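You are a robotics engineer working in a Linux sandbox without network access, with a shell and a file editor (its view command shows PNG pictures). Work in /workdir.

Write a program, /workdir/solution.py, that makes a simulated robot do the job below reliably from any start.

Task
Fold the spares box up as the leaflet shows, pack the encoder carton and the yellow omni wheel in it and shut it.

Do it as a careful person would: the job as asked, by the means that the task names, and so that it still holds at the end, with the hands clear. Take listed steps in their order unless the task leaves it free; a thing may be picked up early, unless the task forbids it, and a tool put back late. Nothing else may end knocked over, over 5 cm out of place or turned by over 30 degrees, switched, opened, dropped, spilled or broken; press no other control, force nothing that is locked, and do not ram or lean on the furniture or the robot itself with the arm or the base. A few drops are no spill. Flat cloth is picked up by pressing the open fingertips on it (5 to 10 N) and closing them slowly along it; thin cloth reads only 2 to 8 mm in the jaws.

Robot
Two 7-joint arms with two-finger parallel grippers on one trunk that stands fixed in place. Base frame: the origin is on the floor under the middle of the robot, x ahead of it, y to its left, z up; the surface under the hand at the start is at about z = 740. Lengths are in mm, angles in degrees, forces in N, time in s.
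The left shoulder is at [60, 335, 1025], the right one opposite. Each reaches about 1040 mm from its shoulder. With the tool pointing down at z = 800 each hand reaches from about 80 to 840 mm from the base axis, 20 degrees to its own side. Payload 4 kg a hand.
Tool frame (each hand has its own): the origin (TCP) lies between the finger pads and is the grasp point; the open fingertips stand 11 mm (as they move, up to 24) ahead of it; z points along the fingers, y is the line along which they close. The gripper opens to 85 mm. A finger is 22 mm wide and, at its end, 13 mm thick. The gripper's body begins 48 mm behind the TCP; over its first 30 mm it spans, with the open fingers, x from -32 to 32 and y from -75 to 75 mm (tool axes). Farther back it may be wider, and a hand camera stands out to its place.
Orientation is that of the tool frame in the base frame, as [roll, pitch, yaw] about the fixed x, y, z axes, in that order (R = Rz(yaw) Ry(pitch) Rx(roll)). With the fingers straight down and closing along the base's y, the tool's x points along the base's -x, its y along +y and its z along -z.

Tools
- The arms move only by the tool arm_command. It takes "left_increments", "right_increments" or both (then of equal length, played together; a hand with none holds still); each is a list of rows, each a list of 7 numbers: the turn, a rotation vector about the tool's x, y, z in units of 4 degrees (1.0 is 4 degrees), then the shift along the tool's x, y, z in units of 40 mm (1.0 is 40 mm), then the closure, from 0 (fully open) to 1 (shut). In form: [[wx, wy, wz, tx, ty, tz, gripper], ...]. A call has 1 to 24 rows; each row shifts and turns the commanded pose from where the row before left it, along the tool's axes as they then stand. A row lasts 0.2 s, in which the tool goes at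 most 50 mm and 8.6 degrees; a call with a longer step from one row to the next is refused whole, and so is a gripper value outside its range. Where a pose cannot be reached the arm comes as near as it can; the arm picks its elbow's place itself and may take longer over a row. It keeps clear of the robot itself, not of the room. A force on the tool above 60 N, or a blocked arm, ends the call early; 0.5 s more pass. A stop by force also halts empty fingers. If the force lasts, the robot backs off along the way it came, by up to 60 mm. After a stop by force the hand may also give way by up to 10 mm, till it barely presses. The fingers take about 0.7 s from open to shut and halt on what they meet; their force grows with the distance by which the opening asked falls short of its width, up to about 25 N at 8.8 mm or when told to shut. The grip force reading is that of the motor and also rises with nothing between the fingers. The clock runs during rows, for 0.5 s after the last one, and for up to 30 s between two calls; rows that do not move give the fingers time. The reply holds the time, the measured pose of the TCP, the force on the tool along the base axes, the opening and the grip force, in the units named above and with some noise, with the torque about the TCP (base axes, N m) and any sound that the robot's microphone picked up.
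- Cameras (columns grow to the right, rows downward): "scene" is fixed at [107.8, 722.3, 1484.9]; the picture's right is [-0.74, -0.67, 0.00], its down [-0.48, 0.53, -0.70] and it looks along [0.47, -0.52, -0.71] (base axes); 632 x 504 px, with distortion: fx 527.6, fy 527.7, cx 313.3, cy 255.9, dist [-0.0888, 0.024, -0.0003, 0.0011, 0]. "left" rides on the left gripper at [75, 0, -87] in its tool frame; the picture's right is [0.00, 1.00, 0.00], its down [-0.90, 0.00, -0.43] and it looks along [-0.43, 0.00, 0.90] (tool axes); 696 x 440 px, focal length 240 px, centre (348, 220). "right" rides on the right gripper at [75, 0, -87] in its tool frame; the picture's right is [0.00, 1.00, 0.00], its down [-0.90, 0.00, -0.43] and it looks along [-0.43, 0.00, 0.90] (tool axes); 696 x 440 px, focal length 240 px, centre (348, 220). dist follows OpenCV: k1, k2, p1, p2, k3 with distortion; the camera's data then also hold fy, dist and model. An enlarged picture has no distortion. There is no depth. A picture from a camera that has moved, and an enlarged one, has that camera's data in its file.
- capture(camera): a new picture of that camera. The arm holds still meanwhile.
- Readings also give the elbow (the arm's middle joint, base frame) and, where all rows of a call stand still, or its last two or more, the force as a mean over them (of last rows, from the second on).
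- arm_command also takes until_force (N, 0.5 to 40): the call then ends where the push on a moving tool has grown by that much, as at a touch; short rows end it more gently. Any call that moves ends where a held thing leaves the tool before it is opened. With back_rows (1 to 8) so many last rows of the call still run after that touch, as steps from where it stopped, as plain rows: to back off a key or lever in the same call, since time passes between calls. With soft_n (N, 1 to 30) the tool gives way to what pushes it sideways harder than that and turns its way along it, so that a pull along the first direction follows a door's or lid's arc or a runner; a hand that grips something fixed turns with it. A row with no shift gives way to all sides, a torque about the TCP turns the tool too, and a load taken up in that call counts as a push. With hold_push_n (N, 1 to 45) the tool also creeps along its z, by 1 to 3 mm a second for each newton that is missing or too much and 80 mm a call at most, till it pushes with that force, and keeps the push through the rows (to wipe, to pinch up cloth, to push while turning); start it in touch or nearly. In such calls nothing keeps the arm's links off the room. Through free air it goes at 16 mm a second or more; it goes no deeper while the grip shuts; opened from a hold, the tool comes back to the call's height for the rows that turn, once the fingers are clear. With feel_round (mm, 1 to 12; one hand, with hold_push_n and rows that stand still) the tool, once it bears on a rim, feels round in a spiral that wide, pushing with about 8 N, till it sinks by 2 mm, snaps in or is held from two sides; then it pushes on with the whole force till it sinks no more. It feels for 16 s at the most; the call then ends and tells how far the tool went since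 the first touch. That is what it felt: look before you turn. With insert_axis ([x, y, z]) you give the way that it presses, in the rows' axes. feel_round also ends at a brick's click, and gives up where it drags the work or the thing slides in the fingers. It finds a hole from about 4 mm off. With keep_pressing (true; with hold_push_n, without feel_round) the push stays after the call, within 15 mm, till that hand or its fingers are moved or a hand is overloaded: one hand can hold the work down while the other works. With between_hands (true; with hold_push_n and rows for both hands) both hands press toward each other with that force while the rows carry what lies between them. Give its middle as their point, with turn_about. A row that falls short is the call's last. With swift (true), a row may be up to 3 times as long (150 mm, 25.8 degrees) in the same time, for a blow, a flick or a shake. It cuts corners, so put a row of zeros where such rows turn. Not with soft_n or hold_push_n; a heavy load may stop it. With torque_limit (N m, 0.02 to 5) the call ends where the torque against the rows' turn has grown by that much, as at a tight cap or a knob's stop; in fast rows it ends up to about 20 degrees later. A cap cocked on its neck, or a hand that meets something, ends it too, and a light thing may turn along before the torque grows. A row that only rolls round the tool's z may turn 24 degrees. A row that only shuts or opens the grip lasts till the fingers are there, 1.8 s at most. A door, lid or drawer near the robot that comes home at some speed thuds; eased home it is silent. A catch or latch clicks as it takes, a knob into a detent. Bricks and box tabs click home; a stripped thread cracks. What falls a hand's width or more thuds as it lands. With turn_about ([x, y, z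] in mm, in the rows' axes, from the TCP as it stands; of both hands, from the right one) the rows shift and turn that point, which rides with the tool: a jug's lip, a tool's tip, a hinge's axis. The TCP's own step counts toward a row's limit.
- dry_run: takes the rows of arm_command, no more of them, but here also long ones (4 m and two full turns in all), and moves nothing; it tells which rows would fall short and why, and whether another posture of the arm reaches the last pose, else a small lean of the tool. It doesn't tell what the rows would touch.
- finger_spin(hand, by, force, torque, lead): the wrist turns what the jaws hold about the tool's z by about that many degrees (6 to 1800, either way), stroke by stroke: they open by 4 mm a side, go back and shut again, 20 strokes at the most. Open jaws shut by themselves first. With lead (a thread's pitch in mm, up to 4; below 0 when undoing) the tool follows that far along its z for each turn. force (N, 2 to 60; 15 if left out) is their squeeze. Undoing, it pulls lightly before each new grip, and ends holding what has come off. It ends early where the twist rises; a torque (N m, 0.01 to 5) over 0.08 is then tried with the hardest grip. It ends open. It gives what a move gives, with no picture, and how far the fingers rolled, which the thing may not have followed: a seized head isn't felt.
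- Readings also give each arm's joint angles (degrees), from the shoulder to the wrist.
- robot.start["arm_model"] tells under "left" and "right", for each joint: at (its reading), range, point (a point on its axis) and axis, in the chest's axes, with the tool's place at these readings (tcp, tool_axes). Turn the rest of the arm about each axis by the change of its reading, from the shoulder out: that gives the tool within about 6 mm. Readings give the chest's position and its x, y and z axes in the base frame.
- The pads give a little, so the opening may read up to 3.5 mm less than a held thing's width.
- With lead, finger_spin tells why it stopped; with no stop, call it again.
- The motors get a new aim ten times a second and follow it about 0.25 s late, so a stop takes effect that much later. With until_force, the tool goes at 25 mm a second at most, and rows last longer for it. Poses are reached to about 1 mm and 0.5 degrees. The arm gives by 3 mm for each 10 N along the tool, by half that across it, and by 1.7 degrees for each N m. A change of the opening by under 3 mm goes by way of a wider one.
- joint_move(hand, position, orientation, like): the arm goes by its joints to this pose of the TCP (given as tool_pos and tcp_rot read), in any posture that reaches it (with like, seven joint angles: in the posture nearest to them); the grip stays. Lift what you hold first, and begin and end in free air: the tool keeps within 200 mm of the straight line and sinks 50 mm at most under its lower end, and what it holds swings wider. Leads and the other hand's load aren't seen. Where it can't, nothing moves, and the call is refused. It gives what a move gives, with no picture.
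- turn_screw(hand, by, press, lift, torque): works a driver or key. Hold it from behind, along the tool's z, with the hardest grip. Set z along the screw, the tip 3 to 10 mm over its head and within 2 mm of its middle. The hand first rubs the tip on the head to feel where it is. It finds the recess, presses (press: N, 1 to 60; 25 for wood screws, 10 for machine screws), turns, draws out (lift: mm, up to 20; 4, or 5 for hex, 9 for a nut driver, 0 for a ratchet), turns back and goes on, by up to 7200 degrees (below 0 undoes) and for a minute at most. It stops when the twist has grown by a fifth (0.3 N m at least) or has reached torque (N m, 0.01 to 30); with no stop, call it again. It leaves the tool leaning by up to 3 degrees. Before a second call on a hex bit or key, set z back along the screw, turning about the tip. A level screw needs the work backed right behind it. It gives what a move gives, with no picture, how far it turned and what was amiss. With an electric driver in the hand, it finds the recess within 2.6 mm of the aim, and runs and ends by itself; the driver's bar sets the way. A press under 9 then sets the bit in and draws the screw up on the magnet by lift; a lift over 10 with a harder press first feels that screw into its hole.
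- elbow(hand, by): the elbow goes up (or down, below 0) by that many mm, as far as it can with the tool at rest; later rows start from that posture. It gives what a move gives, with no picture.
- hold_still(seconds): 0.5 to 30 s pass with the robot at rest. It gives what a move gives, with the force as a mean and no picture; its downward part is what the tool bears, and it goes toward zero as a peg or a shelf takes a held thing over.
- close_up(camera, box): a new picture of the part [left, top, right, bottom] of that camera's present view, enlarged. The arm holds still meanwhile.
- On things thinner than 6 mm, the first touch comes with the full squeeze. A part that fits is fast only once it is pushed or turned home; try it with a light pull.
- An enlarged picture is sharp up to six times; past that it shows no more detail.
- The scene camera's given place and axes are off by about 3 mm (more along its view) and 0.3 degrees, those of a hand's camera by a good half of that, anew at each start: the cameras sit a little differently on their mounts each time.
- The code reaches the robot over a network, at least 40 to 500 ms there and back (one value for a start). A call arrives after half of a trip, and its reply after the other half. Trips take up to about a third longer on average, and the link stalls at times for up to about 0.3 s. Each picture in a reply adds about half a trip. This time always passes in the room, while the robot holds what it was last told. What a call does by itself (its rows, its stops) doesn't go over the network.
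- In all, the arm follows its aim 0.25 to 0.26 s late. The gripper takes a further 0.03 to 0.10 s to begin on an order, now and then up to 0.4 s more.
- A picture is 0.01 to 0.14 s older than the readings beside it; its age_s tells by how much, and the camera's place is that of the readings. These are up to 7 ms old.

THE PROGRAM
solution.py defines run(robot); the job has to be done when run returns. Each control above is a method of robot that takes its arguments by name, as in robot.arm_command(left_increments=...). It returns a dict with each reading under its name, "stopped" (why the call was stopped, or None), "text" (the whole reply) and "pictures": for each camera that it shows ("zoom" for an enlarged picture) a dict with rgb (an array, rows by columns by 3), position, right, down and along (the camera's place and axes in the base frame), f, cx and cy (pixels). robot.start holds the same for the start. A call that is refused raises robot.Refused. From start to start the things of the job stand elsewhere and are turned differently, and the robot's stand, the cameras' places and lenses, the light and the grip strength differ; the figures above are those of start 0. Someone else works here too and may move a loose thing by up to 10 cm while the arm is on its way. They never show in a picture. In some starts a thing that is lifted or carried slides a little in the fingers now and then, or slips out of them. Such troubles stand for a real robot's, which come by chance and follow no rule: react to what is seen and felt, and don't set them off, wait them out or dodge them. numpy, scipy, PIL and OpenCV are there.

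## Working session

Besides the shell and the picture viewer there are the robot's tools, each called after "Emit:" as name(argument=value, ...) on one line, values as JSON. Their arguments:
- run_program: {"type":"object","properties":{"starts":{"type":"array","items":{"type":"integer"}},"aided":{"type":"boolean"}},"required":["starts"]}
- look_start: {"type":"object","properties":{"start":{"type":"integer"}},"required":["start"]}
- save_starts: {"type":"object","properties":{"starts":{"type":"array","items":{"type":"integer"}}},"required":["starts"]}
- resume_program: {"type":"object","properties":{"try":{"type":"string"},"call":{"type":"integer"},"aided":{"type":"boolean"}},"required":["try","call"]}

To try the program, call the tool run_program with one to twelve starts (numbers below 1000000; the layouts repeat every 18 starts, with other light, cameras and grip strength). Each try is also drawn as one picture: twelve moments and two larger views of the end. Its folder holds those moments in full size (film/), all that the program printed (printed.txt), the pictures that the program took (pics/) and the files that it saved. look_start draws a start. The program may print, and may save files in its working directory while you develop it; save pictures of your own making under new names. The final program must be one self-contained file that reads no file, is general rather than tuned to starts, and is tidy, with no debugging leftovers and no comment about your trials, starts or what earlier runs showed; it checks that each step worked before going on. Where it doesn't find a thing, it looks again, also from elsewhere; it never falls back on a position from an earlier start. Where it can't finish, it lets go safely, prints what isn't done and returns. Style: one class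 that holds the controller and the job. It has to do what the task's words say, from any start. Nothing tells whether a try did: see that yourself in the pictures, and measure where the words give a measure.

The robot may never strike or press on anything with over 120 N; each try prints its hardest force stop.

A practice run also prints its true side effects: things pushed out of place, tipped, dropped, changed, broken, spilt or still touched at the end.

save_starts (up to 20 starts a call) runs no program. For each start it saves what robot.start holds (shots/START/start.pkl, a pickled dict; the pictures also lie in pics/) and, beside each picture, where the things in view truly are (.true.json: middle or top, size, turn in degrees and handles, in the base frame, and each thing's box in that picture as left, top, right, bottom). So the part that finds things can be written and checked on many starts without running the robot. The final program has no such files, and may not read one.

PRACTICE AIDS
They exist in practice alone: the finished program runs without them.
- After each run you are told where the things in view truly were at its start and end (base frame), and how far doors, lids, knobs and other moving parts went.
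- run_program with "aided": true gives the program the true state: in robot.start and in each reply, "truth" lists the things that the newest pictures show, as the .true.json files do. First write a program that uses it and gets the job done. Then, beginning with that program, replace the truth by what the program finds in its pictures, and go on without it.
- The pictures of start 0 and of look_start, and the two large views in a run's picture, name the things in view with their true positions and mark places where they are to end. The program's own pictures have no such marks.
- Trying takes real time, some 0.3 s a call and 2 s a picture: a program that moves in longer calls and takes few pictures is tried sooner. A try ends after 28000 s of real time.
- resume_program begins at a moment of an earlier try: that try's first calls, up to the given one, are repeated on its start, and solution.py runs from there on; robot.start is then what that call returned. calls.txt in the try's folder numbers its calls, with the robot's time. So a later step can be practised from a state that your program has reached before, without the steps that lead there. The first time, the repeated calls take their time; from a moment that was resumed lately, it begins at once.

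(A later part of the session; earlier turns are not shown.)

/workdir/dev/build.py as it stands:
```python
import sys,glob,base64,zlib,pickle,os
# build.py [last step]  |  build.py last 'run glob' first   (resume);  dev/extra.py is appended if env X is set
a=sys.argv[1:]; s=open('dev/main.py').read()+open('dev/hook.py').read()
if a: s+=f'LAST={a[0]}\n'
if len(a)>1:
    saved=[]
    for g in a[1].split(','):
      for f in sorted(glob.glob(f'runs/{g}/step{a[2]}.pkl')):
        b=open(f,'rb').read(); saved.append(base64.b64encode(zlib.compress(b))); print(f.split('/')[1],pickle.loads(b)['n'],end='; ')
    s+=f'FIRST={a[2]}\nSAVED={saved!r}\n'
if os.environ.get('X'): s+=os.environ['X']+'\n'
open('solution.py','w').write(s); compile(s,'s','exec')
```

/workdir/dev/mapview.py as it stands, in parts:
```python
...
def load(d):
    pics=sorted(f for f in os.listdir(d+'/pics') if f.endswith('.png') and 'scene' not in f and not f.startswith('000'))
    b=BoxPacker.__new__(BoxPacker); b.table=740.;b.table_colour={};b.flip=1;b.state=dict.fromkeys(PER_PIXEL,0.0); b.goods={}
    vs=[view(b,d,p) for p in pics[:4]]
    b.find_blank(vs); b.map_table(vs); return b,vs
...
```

View /workdir/runs/076_start104/film.png

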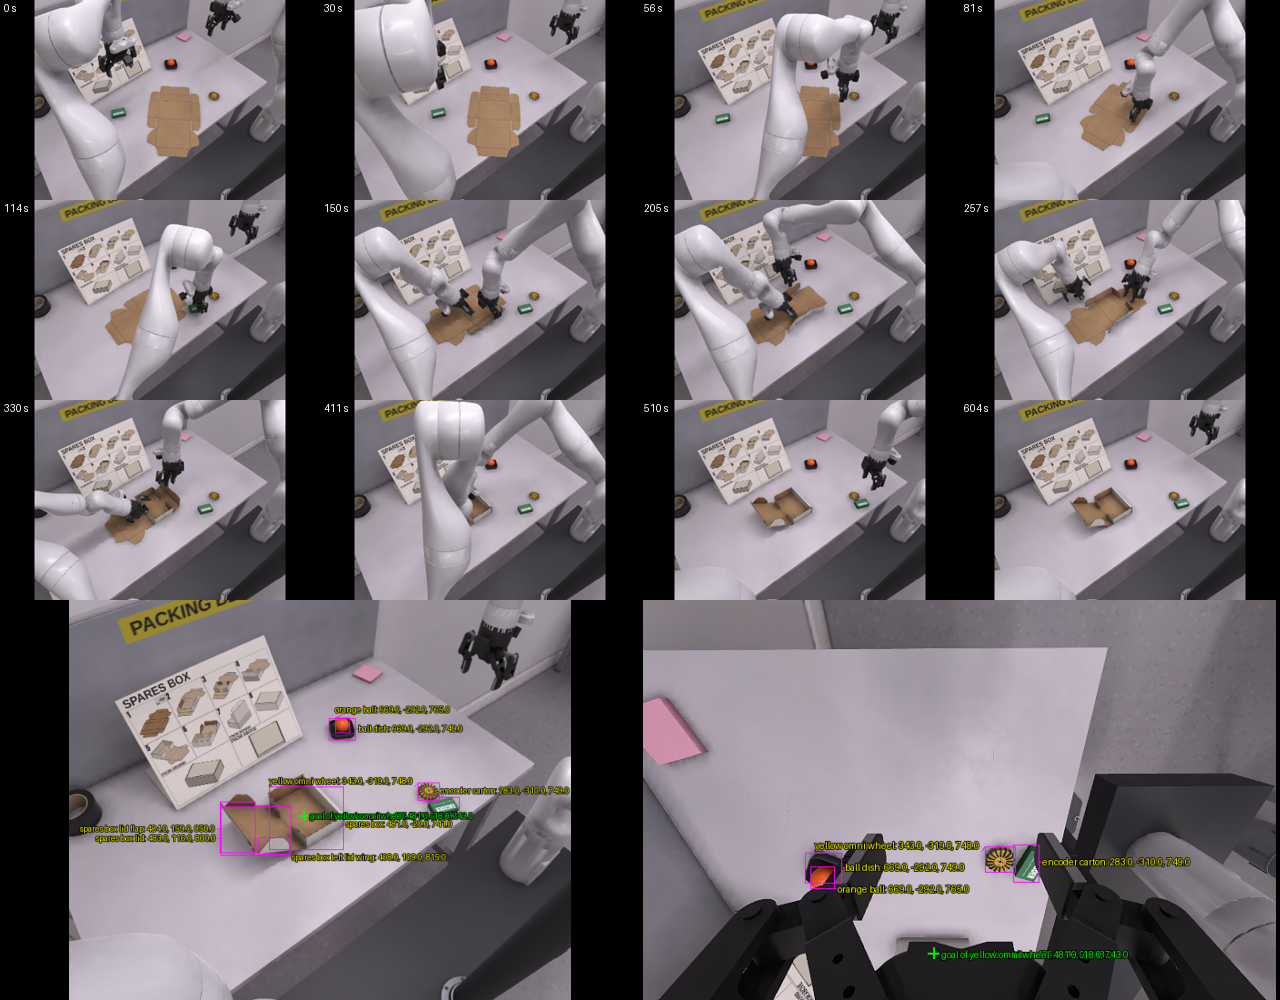

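```bash
cd /workdir && ls runs/076_start104 runs/076_start104/film && tail -50 runs/076_start104/calls.txt | cut -c1-260; cat dev/hook.py
```

```text
runs/076_start104:
calls.txt
film
film.png
pics
printed.txt
solution.py

runs/076_start104/film:
00_0s.png
01_30s.png
02_56s.png
03_81s.png
04_114s.png
05_150s.png
06_205s.png
07_257s.png
08_330s.png
09_411s.png
10_510s.png
11_604s.png
225 513.1 s capture
226 514.9 s arm_command
227 518.5 s arm_command
228 518.9 s capture
229 521.6 s arm_command
230 523.0 s arm_command
231 524.6 s arm_command
232 525.6 s arm_command
233 528.7 s arm_command
234 529.1 s capture
235 530.9 s arm_command
236 535.2 s arm_command
237 535.6 s capture
238 537.4 s arm_command
239 539.0 s arm_command
240 540.6 s arm_command
241 541.6 s arm_command
242 545.5 s arm_command
243 545.8 s capture
244 547.7 s arm_command
245 551.9 s arm_command
246 552.2 s capture
247 554.9 s arm_command
248 556.3 s arm_command
249 557.9 s arm_command
250 558.9 s arm_command
251 562.8 s arm_command
252 563.2 s capture
253 565.1 s arm_command
254 568.7 s arm_command
255 569.0 s capture
256 571.8 s arm_command
257 574.0 s arm_command
258 575.5 s arm_command
259 576.6 s arm_command
260 579.7 s arm_command
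261 580.0 s capture
262 581.9 s arm_command
263 585.4 s arm_command
264 585.7 s capture
265 588.2 s arm_command
266 589.6 s arm_command
267 591.3 s arm_command
268 592.3 s arm_command
269 595.4 s arm_command
270 595.7 s capture
271 597.6 s arm_command
272 601.3 s arm_command
273 602.3 s arm_command
274 603.3 s arm_command


# ---- development hook ----
import pickle, base64, zlib, time as _time, traceback as _tb
np.set_printoptions(precision=1, suppress=True, linewidth=200)
LOG=open('log.txt','w')
def log(*a): print(*a,file=LOG,flush=True)
def short(n): return n if isinstance(n,str) else n[0][0].upper()+''.join('+-'[k<0] for k in n[1:])
def caller(): return next(f.name for f in _tb.extract_stack()[::-1] if f.name not in ('caller','call','move','move_both','together','<listcomp>'))
class Dev(BoxPacker):
    def __init__(s,robot):
        s.cam0={k:v for k,v in robot.start['pictures'].get('scene',{}).items() if k!='rgb'}; s.T={}; s.n=0; s.keep(robot.start); super().__init__(robot)
    def keep(s,r):
        for t in r.get('truth') or []:
            o=s.T.get(t['name'])
            if o and not any(k in t['name'] for k in ('spares','encoder','omni')) and np.abs(np.subtract(o['centre'],t['centre'])).max()>1.5: log('TROUBLE moved',t['name'],o['t'],s.n,o['centre'],t['centre'])
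            s.T[t['name'].replace('spares box ','')]=dict(t,t=s.n)
    def call(s,tool,**k):
        r=super().call(tool,**k); s.n+=1; s.keep(r)
        extra=[l[:150] for l in r['text'].split('\n') if l and not l.startswith(('left_','right_','time','chest','left joints','right joints','stops so far','picture'))]
        if extra and tool!='capture' and not ('left the tool' in extra[0] and not s.carrying): log('   !!',s.n,r['time'],extra)
        if tool=='arm_command':
            f={h[0]:r.get(h+'_mean force',r[h+'_wrist_force']) for h in SIDE if h+'_increments' in k}
            print(s.n,r['time'],caller(),*[f"{h} {np.round(s.box_frame()[1].T@v,1)}" for h,v in f.items()],*[r[h+'_width'] for h in SIDE if h[0] in f],*[f"hold {r[h+'_wrist_force'][2]:.0f}" for h in SIDE if s.held and s.held[0]==h],file=FLOG,flush=True)
            fn=caller()
            if fn in TRACE:
                h=[h for h in SIDE if h+'_increments' in k][0]
                for c in TRACE_CAMS:
                    c={'own':h,'other':s.other(h)}.get(c,c)
                    if c=='zoom':
                        p=s.scene_px(s.box_frame()[0]+(0,0,30)); q=s.robot.close_up(camera='scene',box=[int(x) for x in (*(p-(70,55)),*(p+(70,55)))])
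                    else: q=s.robot.capture(camera=c)
                    s.n+=1; s.keep(q)
                b=s.T['spares box']; e=s.in_box(np.array(b['centre'][:2],float))
                log('  ',s.n,fn,'F',np.round(s.box_frame()[1].T@f[h[0]],0),'w',r[h+'_width'],'tip',s.pad_tip(h,90),'box',e,' '.join(f"{short(n)}={s.true(n)['now']:.0f}" for n in TRACE[fn] if s.true(n) and s.true(n)['t']>s.n-len(TRACE_CAMS)))
        return r
    def move_both(s,ways,*a,**k):
        r=super().move_both(ways,*a,**k)
        for h in ways:
            p,R=s.measured(h); a=s.aim[h]
            print(s.n,h,caller(),int(ways[h][-1] is STAY),*np.round(p-a[0],2),*np.round(Rotation.from_matrix(R@a[1].T).as_rotvec(degrees=True),2),round(float(np.linalg.norm(r[h+'_wrist_force'])),1),file=ELOG,flush=True)
        return r
    def take_aim(s,h,width=None):
        if h in s.aim: print(s.n,h,'SYNC',0,*np.round(s.measured(h)[0]-s.aim[h][0],2),0,0,0,0,file=ELOG,flush=True)
        super().take_aim(h,width)
    def shoot(s,h):
        v=super().shoot(h); p,R=s.measured(h); a=s.aim[h]
        print(s.n,h,'SHOT',0,*np.round(p-a[0],2),*np.round(Rotation.from_matrix(R@a[1].T).as_rotvec(degrees=True),2),0,file=ELOG,flush=True); return v
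    def scene_px(s,p):
        c=s.cam0; q=np.array([c['right'],c['down'],c['along']])@(p-c['position']); return q[:2]/q[2]*c['f']+(c['cx'],c['cy'])
    def true(s,n):
        lr=lambda su:'right' if su*s.flip>0 else 'left'
        k={'front':'front wall','top':'wall top','inner':'inner wall','back':'back wall','lid':'lid','flap':'lid flap'}.get(n) or \
          {'side':'%s side','wing':'%s lid wing','ear':'%s '+('back' if n[-1]>0 else 'front')+' ear'}[n[0]]%lr(n[1])
        return s.T.get(k)
    def report(s,tag,names=()):
        out=f"{s.n} {s.readings['time']:.0f}s {tag} {s.box_pose()}"
        b=s.T.get('spares box')
        if b: out+=f" err {np.array([s.state['x']-b['centre'][0],s.state['y']-b['centre'][1],wrap(s.state['heading']-90-b['yaw'])])}"+('' if b['t']==s.n else '?')
        for n in s.bent:
            t=s.true(n); d=t and t['t']==s.n
            if n in names or (d and n[0]!='ear' and abs(t['now']-s.state[n])>7): out+=f" {short(n)}={s.state[n]:.0f}"+(f"/{t['now']:.0f}" if d else '')
        log(out)
    def measure(s,view,panels=(),poses=()):
        try: super().measure(view,panels,poses)
        finally: s.report(f'look {s.mismatch(view):.2f}',[*panels,*(poses[0] if poses else ())]); s.dump(view)
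    def shut(s):
        r=super().shut(); log(s.n,'shut',r,round(s.state['lid']),{n:s.true(n) and s.true(n)['now'] for n in ('back','lid','flap')}); return r
    def dump(s,view):
        d=s.render(view,s.state,(0,0,696,440),1); im=view['rgb'][...,::-1].copy()
        im[cv2.morphologyEx(d,cv2.MORPH_GRADIENT,np.ones((2,2)))>0]=(255,0,0); cv2.imwrite(f'fit{s.n:03d}.png',im)
        pickle.dump({k:v for k,v in vars(s).items() if k in('state','flip','bent','table_colour','table')},open(f'state{s.n:03d}.pkl','wb'))
    def find_flat(s,h): super().find_flat(h); s.report('flat')
    def calibrate(s): super().calibrate(); s.report('cal'); log('   ',np.array([s.state[k] for k in MOUNT]))
    def plan(s): w=super().plan(); log(s.n,'plan',w[0],w[len(w)//2],w[-1],f'{s.spot_cost(w[-1]):.1f}'); return w
    def find_good(s,view,name,z=0):
        f=super().find_good(view,name,z); t=s.T.get(name) or s.T.get('yellow '+name)
        if view['position'][2]<1100: log(s.n,name,f,t and (t['centre'],t['yaw']),f is not None and s.in_box(f[:2]))
        return f
    def repeat(s,step,*a,**k):
        def st(*a):
            if s.attempt: log('RETRY',step.__name__,a,s.attempt)
            try: return step(*a)
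            except Trouble as t: log('TROUBLE',s.n,step.__name__,t); raise
        super().repeat(st,*a,**k)
    def steps(s):
        def wrapped(k,f):
            def g():
                log(f'== step {k} {f.__name__} from call {s.n}')
                pickle.dump({a:v for a,v in vars(s).items() if a not in('robot','readings')},open(f'step{k}.pkl','wb')); f()
            return g
        return [(n,wrapped(k,f)) for k,(n,f) in enumerate(super().steps())][FIRST:LAST]
ELOG=open('errors.txt','w'); FLOG=open('forces.txt','w')
FIRST,LAST,SAVED=0,9,None
TRACE={}; TRACE_CAMS=['own']
def run(robot):
    d=Dev(robot)
    if SAVED and robot.start['time']>0:
        c=[pickle.loads(zlib.decompress(base64.b64decode(x))) for x in SAVED]
        vars(d).update(min(c,key=lambda v:sum(np.linalg.norm(v['aim'][h][0]-robot.start[h+'_tool_pos']) for h in SIDE)))
    elif SAVED: globals()['FIRST']=0
    d.run(); log('cpu',_time.process_time())
```

```bash
cd /workdir && cp dev/main.py dev/main_076.py && ls runs/076_start104/pics | tail -30; sed -n 205,226p runs/076_start104/calls.txt; python3 dev/build.py && tail -3 solution.py
```

```text
238_left.json
238_left.png
253_right.json
253_right.png
257_right.json
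257_right.png
259_right.json
259_right.png
266_right.json
266_right.png
269_right.json
269_right.png
275_right.json
275_right.png
278_right.json
278_right.png
285_right.json
285_right.png
288_right.json
288_right.png
294_right.json
294_right.png
298_right.json
298_right.png
304_right.json
304_right.png
307_right.json
307_right.png
313_right.json
313_right.png
205 464.3 s arm_command
206 468.7 s arm_command
207 472.5 s arm_command
208 475.4 s arm_command
209 480.4 s arm_command
210 483.9 s arm_command
211 485.7 s arm_command
212 487.7 s arm_command
213 488.1 s capture
214 490.2 s arm_command
215 493.4 s arm_command
216 496.6 s arm_command
217 496.9 s capture
218 499.9 s arm_command
219 500.2 s capture
220 504.8 s arm_command
221 506.2 s arm_command
222 507.8 s arm_command
223 509.6 s arm_command
224 512.8 s arm_command
225 513.1 s capture
226 514.9 s arm_command
        vars(d).update(min(c,key=lambda v:sum(np.linalg.norm(v['aim'][h][0]-robot.start[h+'_tool_pos']) for h in SIDE)))
    elif SAVED: globals()['FIRST']=0
    d.run(); log('cpu',_time.process_time())
```

Emit:
run_program(starts=[104], aided=true)

```text
start 104: the program ran to its end; ended at 651 s after 292 calls; force stops 0; side effects: none; picture: runs/077_start104/film.png
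truly, at the start (base frame, mm): spares box middle [404.0, -97.0, 741.0], turned 48.0 degrees; encoder carton middle [551.0, 135.0, 749.0], turned 69.0 degrees; spares box inside top [402.0, -96.0, 743.0], turned 48.0 degrees; yellow omni wheel middle [343.0, -319.0, 748.0], turned -135.0 degrees; spares box right side middle [474.0, -19.0, 741.0], turned to -0.0 degrees (shut 90.0, open 0.0); spares box right back ear middle [414.0, 34.0, 741.0], turned to 0.0 degrees (shut 90.0, open 0.0); spares box right front ear middle [535.0, -73.0, 741.0], turned to -0.0 degrees (shut 90.0, open 0.0); leaflet middle [800.0, 31.0, 873.0], turned -86.0 degrees; spares box right lid wing middle [348.0, 78.0, 741.0], turned to 0.0 degrees (shut 90.0, open 0.0); orange ball middle [669.0, -292.0, 765.0], turned 64.0 degrees; spares box left front ear middle [395.0, -230.0, 741.0], turned to -0.0 degrees (shut 90.0, open 0.0); ball dish middle [669.0, -292.0, 749.0], turned -119.0 degrees; spares box back wall middle [344.0, -44.0, 741.0], turned to -0.0 degrees (shut 90.0, open 0.0); spares box inner wall middle [503.0, -186.0, 741.0], turned to -0.0 degrees (shut 90.0, open 0.0); spares box front wall middle [463.0, -150.0, 741.0], turned to -0.0 degrees (shut 90.0, open 0.0); spares box wall top middle [483.0, -168.0, 741.0], turned to -0.0 degrees (shut 90.0, open 0.0)
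truly, at the end (base frame, mm): spares box middle [470.0, -21.0, 741.0], turned -2.0 degrees; encoder carton middle [522.0, -24.0, 752.0], turned 88.0 degrees; orange ball middle [669.0, -292.0, 765.0], turned 64.0 degrees; ball dish middle [669.0, -292.0, 749.0], turned -119.0 degrees
truly, parts that move: spares box right side turns from 90 (shut) to 0 (open) degrees: -0 at the start, -0 to 145.7 on the way, 89.6 at the end; spares box right back ear turns from 90 (shut) to 0 (open) degrees: 0 at the start, -26.5 to 153.9 on the way, 89.4 at the end; spares box right front ear turns from 90 (shut) to 0 (open) degrees: -0 at the start, -26.5 to 155 on the way, 89.6 at the end; spares box right lid wing turns from 90 (shut) to 0 (open) degrees: 0 at the start, 0 to 168.2 on the way, 93 at the end; spares box left front ear turns from 90 (shut) to 0 (open) degrees: -0 at the start, -45.2 to 158.8 on the way, 89.6 at the end; spares box back wall turns from 90 (shut) to 0 (open) degrees: -0 at the start, -0.2 to 90.5 on the way, 87.4 at the end; spares box inner wall turns from 90 (shut) to 0 (open) degrees: -0 at the start, -0 to 109.7 on the way, 95.8 at the end; spares box front wall turns from 90 (shut) to 0 (open) degrees: -0 at the start, -0.1 to 90.5 on the way, 89.4 at the end
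The box is folded, packed and shut.
```

```bash
cd /workdir && cp dev/main.py solution.py && grep -n -A70 "step 6" runs/077_start104/log.txt | cut -c1-250; python3 - <<'E'
import json,glob
for f in sorted(glob.glob('runs/076_start104/pics/*.json'))[-14:]:
    j=json.load(open(f)); print(f[-15:],[round(x) for x in j['position']],[round(x,2) for x in j['right']])
E
```

```text
43:== step 6 pack_carton from call 214
44-218 encoder carton [ 309.5 -217.4   69.5   39.6] ([309.0, -218.0, 749.0], 69.0) [-160.4 -202.4]
45-   !! 222 509.1 ['stopped in row 15 (right hand): the held thing left the tool; the commanded pose is now the measured one']
46-227 515s look 0.03 [475.5 -18.8  88.5] err [0.5 0.2 0.5]
47-227 encoder carton None ([452.0, -168.0, 749.0], 83.0) False
48-229 encoder carton [ 454.1 -149.   178.4   25.7] ([452.0, -168.0, 749.0], 83.0) [ -18.  -130.7]
49-RETRY place_carton () 1
50-232 encoder carton [ 452.  -167.    82.9   39.2] ([452.0, -168.0, 749.0], 83.0) [ -19.7 -148.7]
51-234 encoder carton [ 452.1 -167.3   82.9   39.8] ([452.0, -168.0, 749.0], 83.0) [ -19.5 -149. ]
52-   !! 239 541.3 ["stopped in row 2 (right hand): the force on the tool changed by as much as was asked; the commanded pose now lies on the row's line, as far along as t"]
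53-244 547s look 0.04 [475.6 -19.   88.5] err [ 0.6 -0.   0.5]
54-244 encoder carton [502.3 -20.1  88.4  39. ] ([502.0, -20.0, 752.0], 89.0) [26.6 -0.4]
55-250 559s look 0.05 [472.7 -18.3  88.7] err [-0.3  0.7 -0.3]
56-250 encoder carton [524.1 -20.6  88.5  38.8] ([523.0, -21.0, 752.0], 89.0) [51.4 -1.1]
57-== step 7 pack_wheel from call 250
58-253 omni wheel [ 343.1 -320.5   61.3   46.7] ([343.0, -319.0, 748.0], -135.0) [-122.6 -305.1]
59-   !! 258 579.1 ["stopped in row 2 (right hand): the force on the tool changed by as much as was asked; the commanded pose now lies on the row's line, as far along as t"]
60-263 585s look 0.05 [472.8 -18.2  88.7] err [-0.2  0.8 -0.3]
61-263 omni wheel [451.  -14.1 178.8  47.8] ([450.0, -15.0, 751.0], -137.0) [-21.8   3.6]
62-== step 8 shut_box from call 263
63-265 588s look 0.05 [472.6 -18.5  88.7] err [-0.4  0.5 -0.3]
64-265 encoder carton [523.9 -20.5  88.8  38.8] ([523.0, -21.0, 752.0], 89.0) [51.3 -0.8]
65-267 590s look 0.05 [472.5 -18.   88.7] err [-0.5  1.  -0.3]
66-267 omni wheel [450.3 -14.4 178.8  48. ] ([450.0, -15.0, 751.0], -137.0) [-22.2   3.1]
67-   !! 286 640.7 ["stopped in row 9 (right hand): the force on the tool changed by as much as was asked; the commanded pose now lies on the row's line, as far along as t"]
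68-287 shut True 91 {'back': 87.4, 'lid': 93.3, 'flap': 86.1}
69-cpu 34.524974782
/253_right.json [482, -59, 1012] [-1.0, 0.01, -0.01]
/257_right.json [284, -291, 892] [-0.94, 0.35, 0.0]
/259_right.json [260, -376, 894] [-0.94, 0.35, -0.0]
/266_right.json [482, -82, 1071] [-0.94, 0.35, 0.0]
/269_right.json [257, -380, 893] [-0.94, 0.35, -0.0]
/275_right.json [482, -75, 1077] [-0.94, 0.35, 0.0]
/278_right.json [254, -382, 892] [-0.94, 0.35, 0.0]
/285_right.json [483, -79, 1073] [-0.94, 0.35, 0.0]
/288_right.json [256, -379, 895] [-0.94, 0.35, 0.0]
/294_right.json [477, -79, 1077] [-0.94, 0.35, 0.01]
/298_right.json [260, -377, 894] [-0.94, 0.35, -0.0]
/304_right.json [480, -76, 1074] [-0.94, 0.35, 0.0]
/307_right.json [258, -381, 895] [-0.94, 0.34, 0.0]
/313_right.json [483, -77, 1073] [-0.94, 0.34, 0.01]
```

```bash
cd /workdir && python3 - <<'E'
import pickle,glob
s=pickle.load(open(sorted(glob.glob('shots/*/start.pkl'))[0],'rb'))
for j in s['arm_model']['right']['joints'] if 'joints' in s['arm_model']['right'] else [s['arm_model']['right']]: print(j)
E
cat dev/ed.py dev/build.py; cat dev/x_nudge.py; grep -l "TROUBLE moved" runs/0[5-7]*/log.txt | wc -l; ls -d runs/0[5-7]*/ | wc -l; grep -h "TROUBLE moved" runs/0[5-7]*/log.txt | head
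```

```text
{'at': [46.59, 22.71, -0.5, 83.5, 0.2, 73.77, 132.91], 'range': [[-175.0, 175.0], [-126.0, 126.0], [-175.0, 175.0], [2.0, 145.0], [-175.0, 175.0], [-117.0, 117.0], [-175.0, 175.0]], 'point': [[60.0, -330.0, -128.4], [63.9, -333.7, 0.0], [124.4, -279.1, 194.1], [175.5, -215.7, 388.2], [307.1, -64.8, 330.0], [376.2, 9.9, 300.4], [376.1, 10.0, 133.0]], 'axis': [[0.0, 0.0, 1.0], [-0.7264, 0.6873, 0.0], [-0.2653, -0.2804, -0.9225], [-0.7319, 0.6814, 0.0034], [-0.6536, -0.7035, 0.2792], [-0.7326, 0.6807, 0.0001], [-0.0002, -0.0003, 1.0]], 'slides': [False, False, False, False, False, False, False], 'tcp': [376.1, 10.1, -9.1], 'tool_axes': [[-1.0, -0.0003, -0.0002], [-0.0003, 1.0, 0.0003], [0.0002, 0.0003, -1.0]]}
def edit(pairs,f='dev/main.py'):
    s=open(f).read()
    for a,b in pairs:
        if isinstance(a,tuple):
            i=s.index(a[0]); j=s.index(a[1],i); s=s[:i]+b+s[j:]
        else:
            assert s.count(a)==1,(s.count(a),a); s=s.replace(a,b)
    open(f,'w').write(s)
import sys,glob,base64,zlib,pickle,os
# build.py [last step]  |  build.py last 'run glob' first   (resume);  dev/extra.py is appended if env X is set
a=sys.argv[1:]; s=open('dev/main.py').read()+open('dev/hook.py').read()
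if a: s+=f'LAST={a[0]}\n'
if len(a)>1:
    saved=[]
    for g in a[1].split(','):
      for f in sorted(glob.glob(f'runs/{g}/step{a[2]}.pkl')):
        b=open(f,'rb').read(); saved.append(base64.b64encode(zlib.compress(b))); print(f.split('/')[1],pickle.loads(b)['n'],end='; ')
    s+=f'FIRST={a[2]}\nSAVED={saved!r}\n'
if os.environ.get('X'): s+=os.environ['X']+'\n'
open('solution.py','w').write(s); compile(s,'s','exec')
def _sb(s):
    h=s.nearer_hand()
    s.look_inside(h,WHEEL); s.nudge(WHEEL,-46); s.look_inside(s.nearer_hand(),WHEEL); log('SHOVED wheel')
    s.repeat(s.pack,WHEEL,tries=5); log('REPACKED')
    s.look_inside(s.nearer_hand(),CARTON); s.nudge(CARTON,61); s.look_inside(s.nearer_hand(),CARTON); log('SHOVED carton')
    BoxPacker.shut_box(s)
_sb.__name__='shut_box'
Dev.shut_box=_sb
3
135
TROUBLE moved leaflet 11 63 [714.0, 240.0, 873.0] [718.0, 240.0, 873.0]
TROUBLE moved leaflet 11 139 [714.0, 240.0, 873.0] [716.0, 240.0, 873.0]
TROUBLE moved leaflet 46 88 [713.0, 240.0, 873.0] [725.0, 241.0, 873.0]
```

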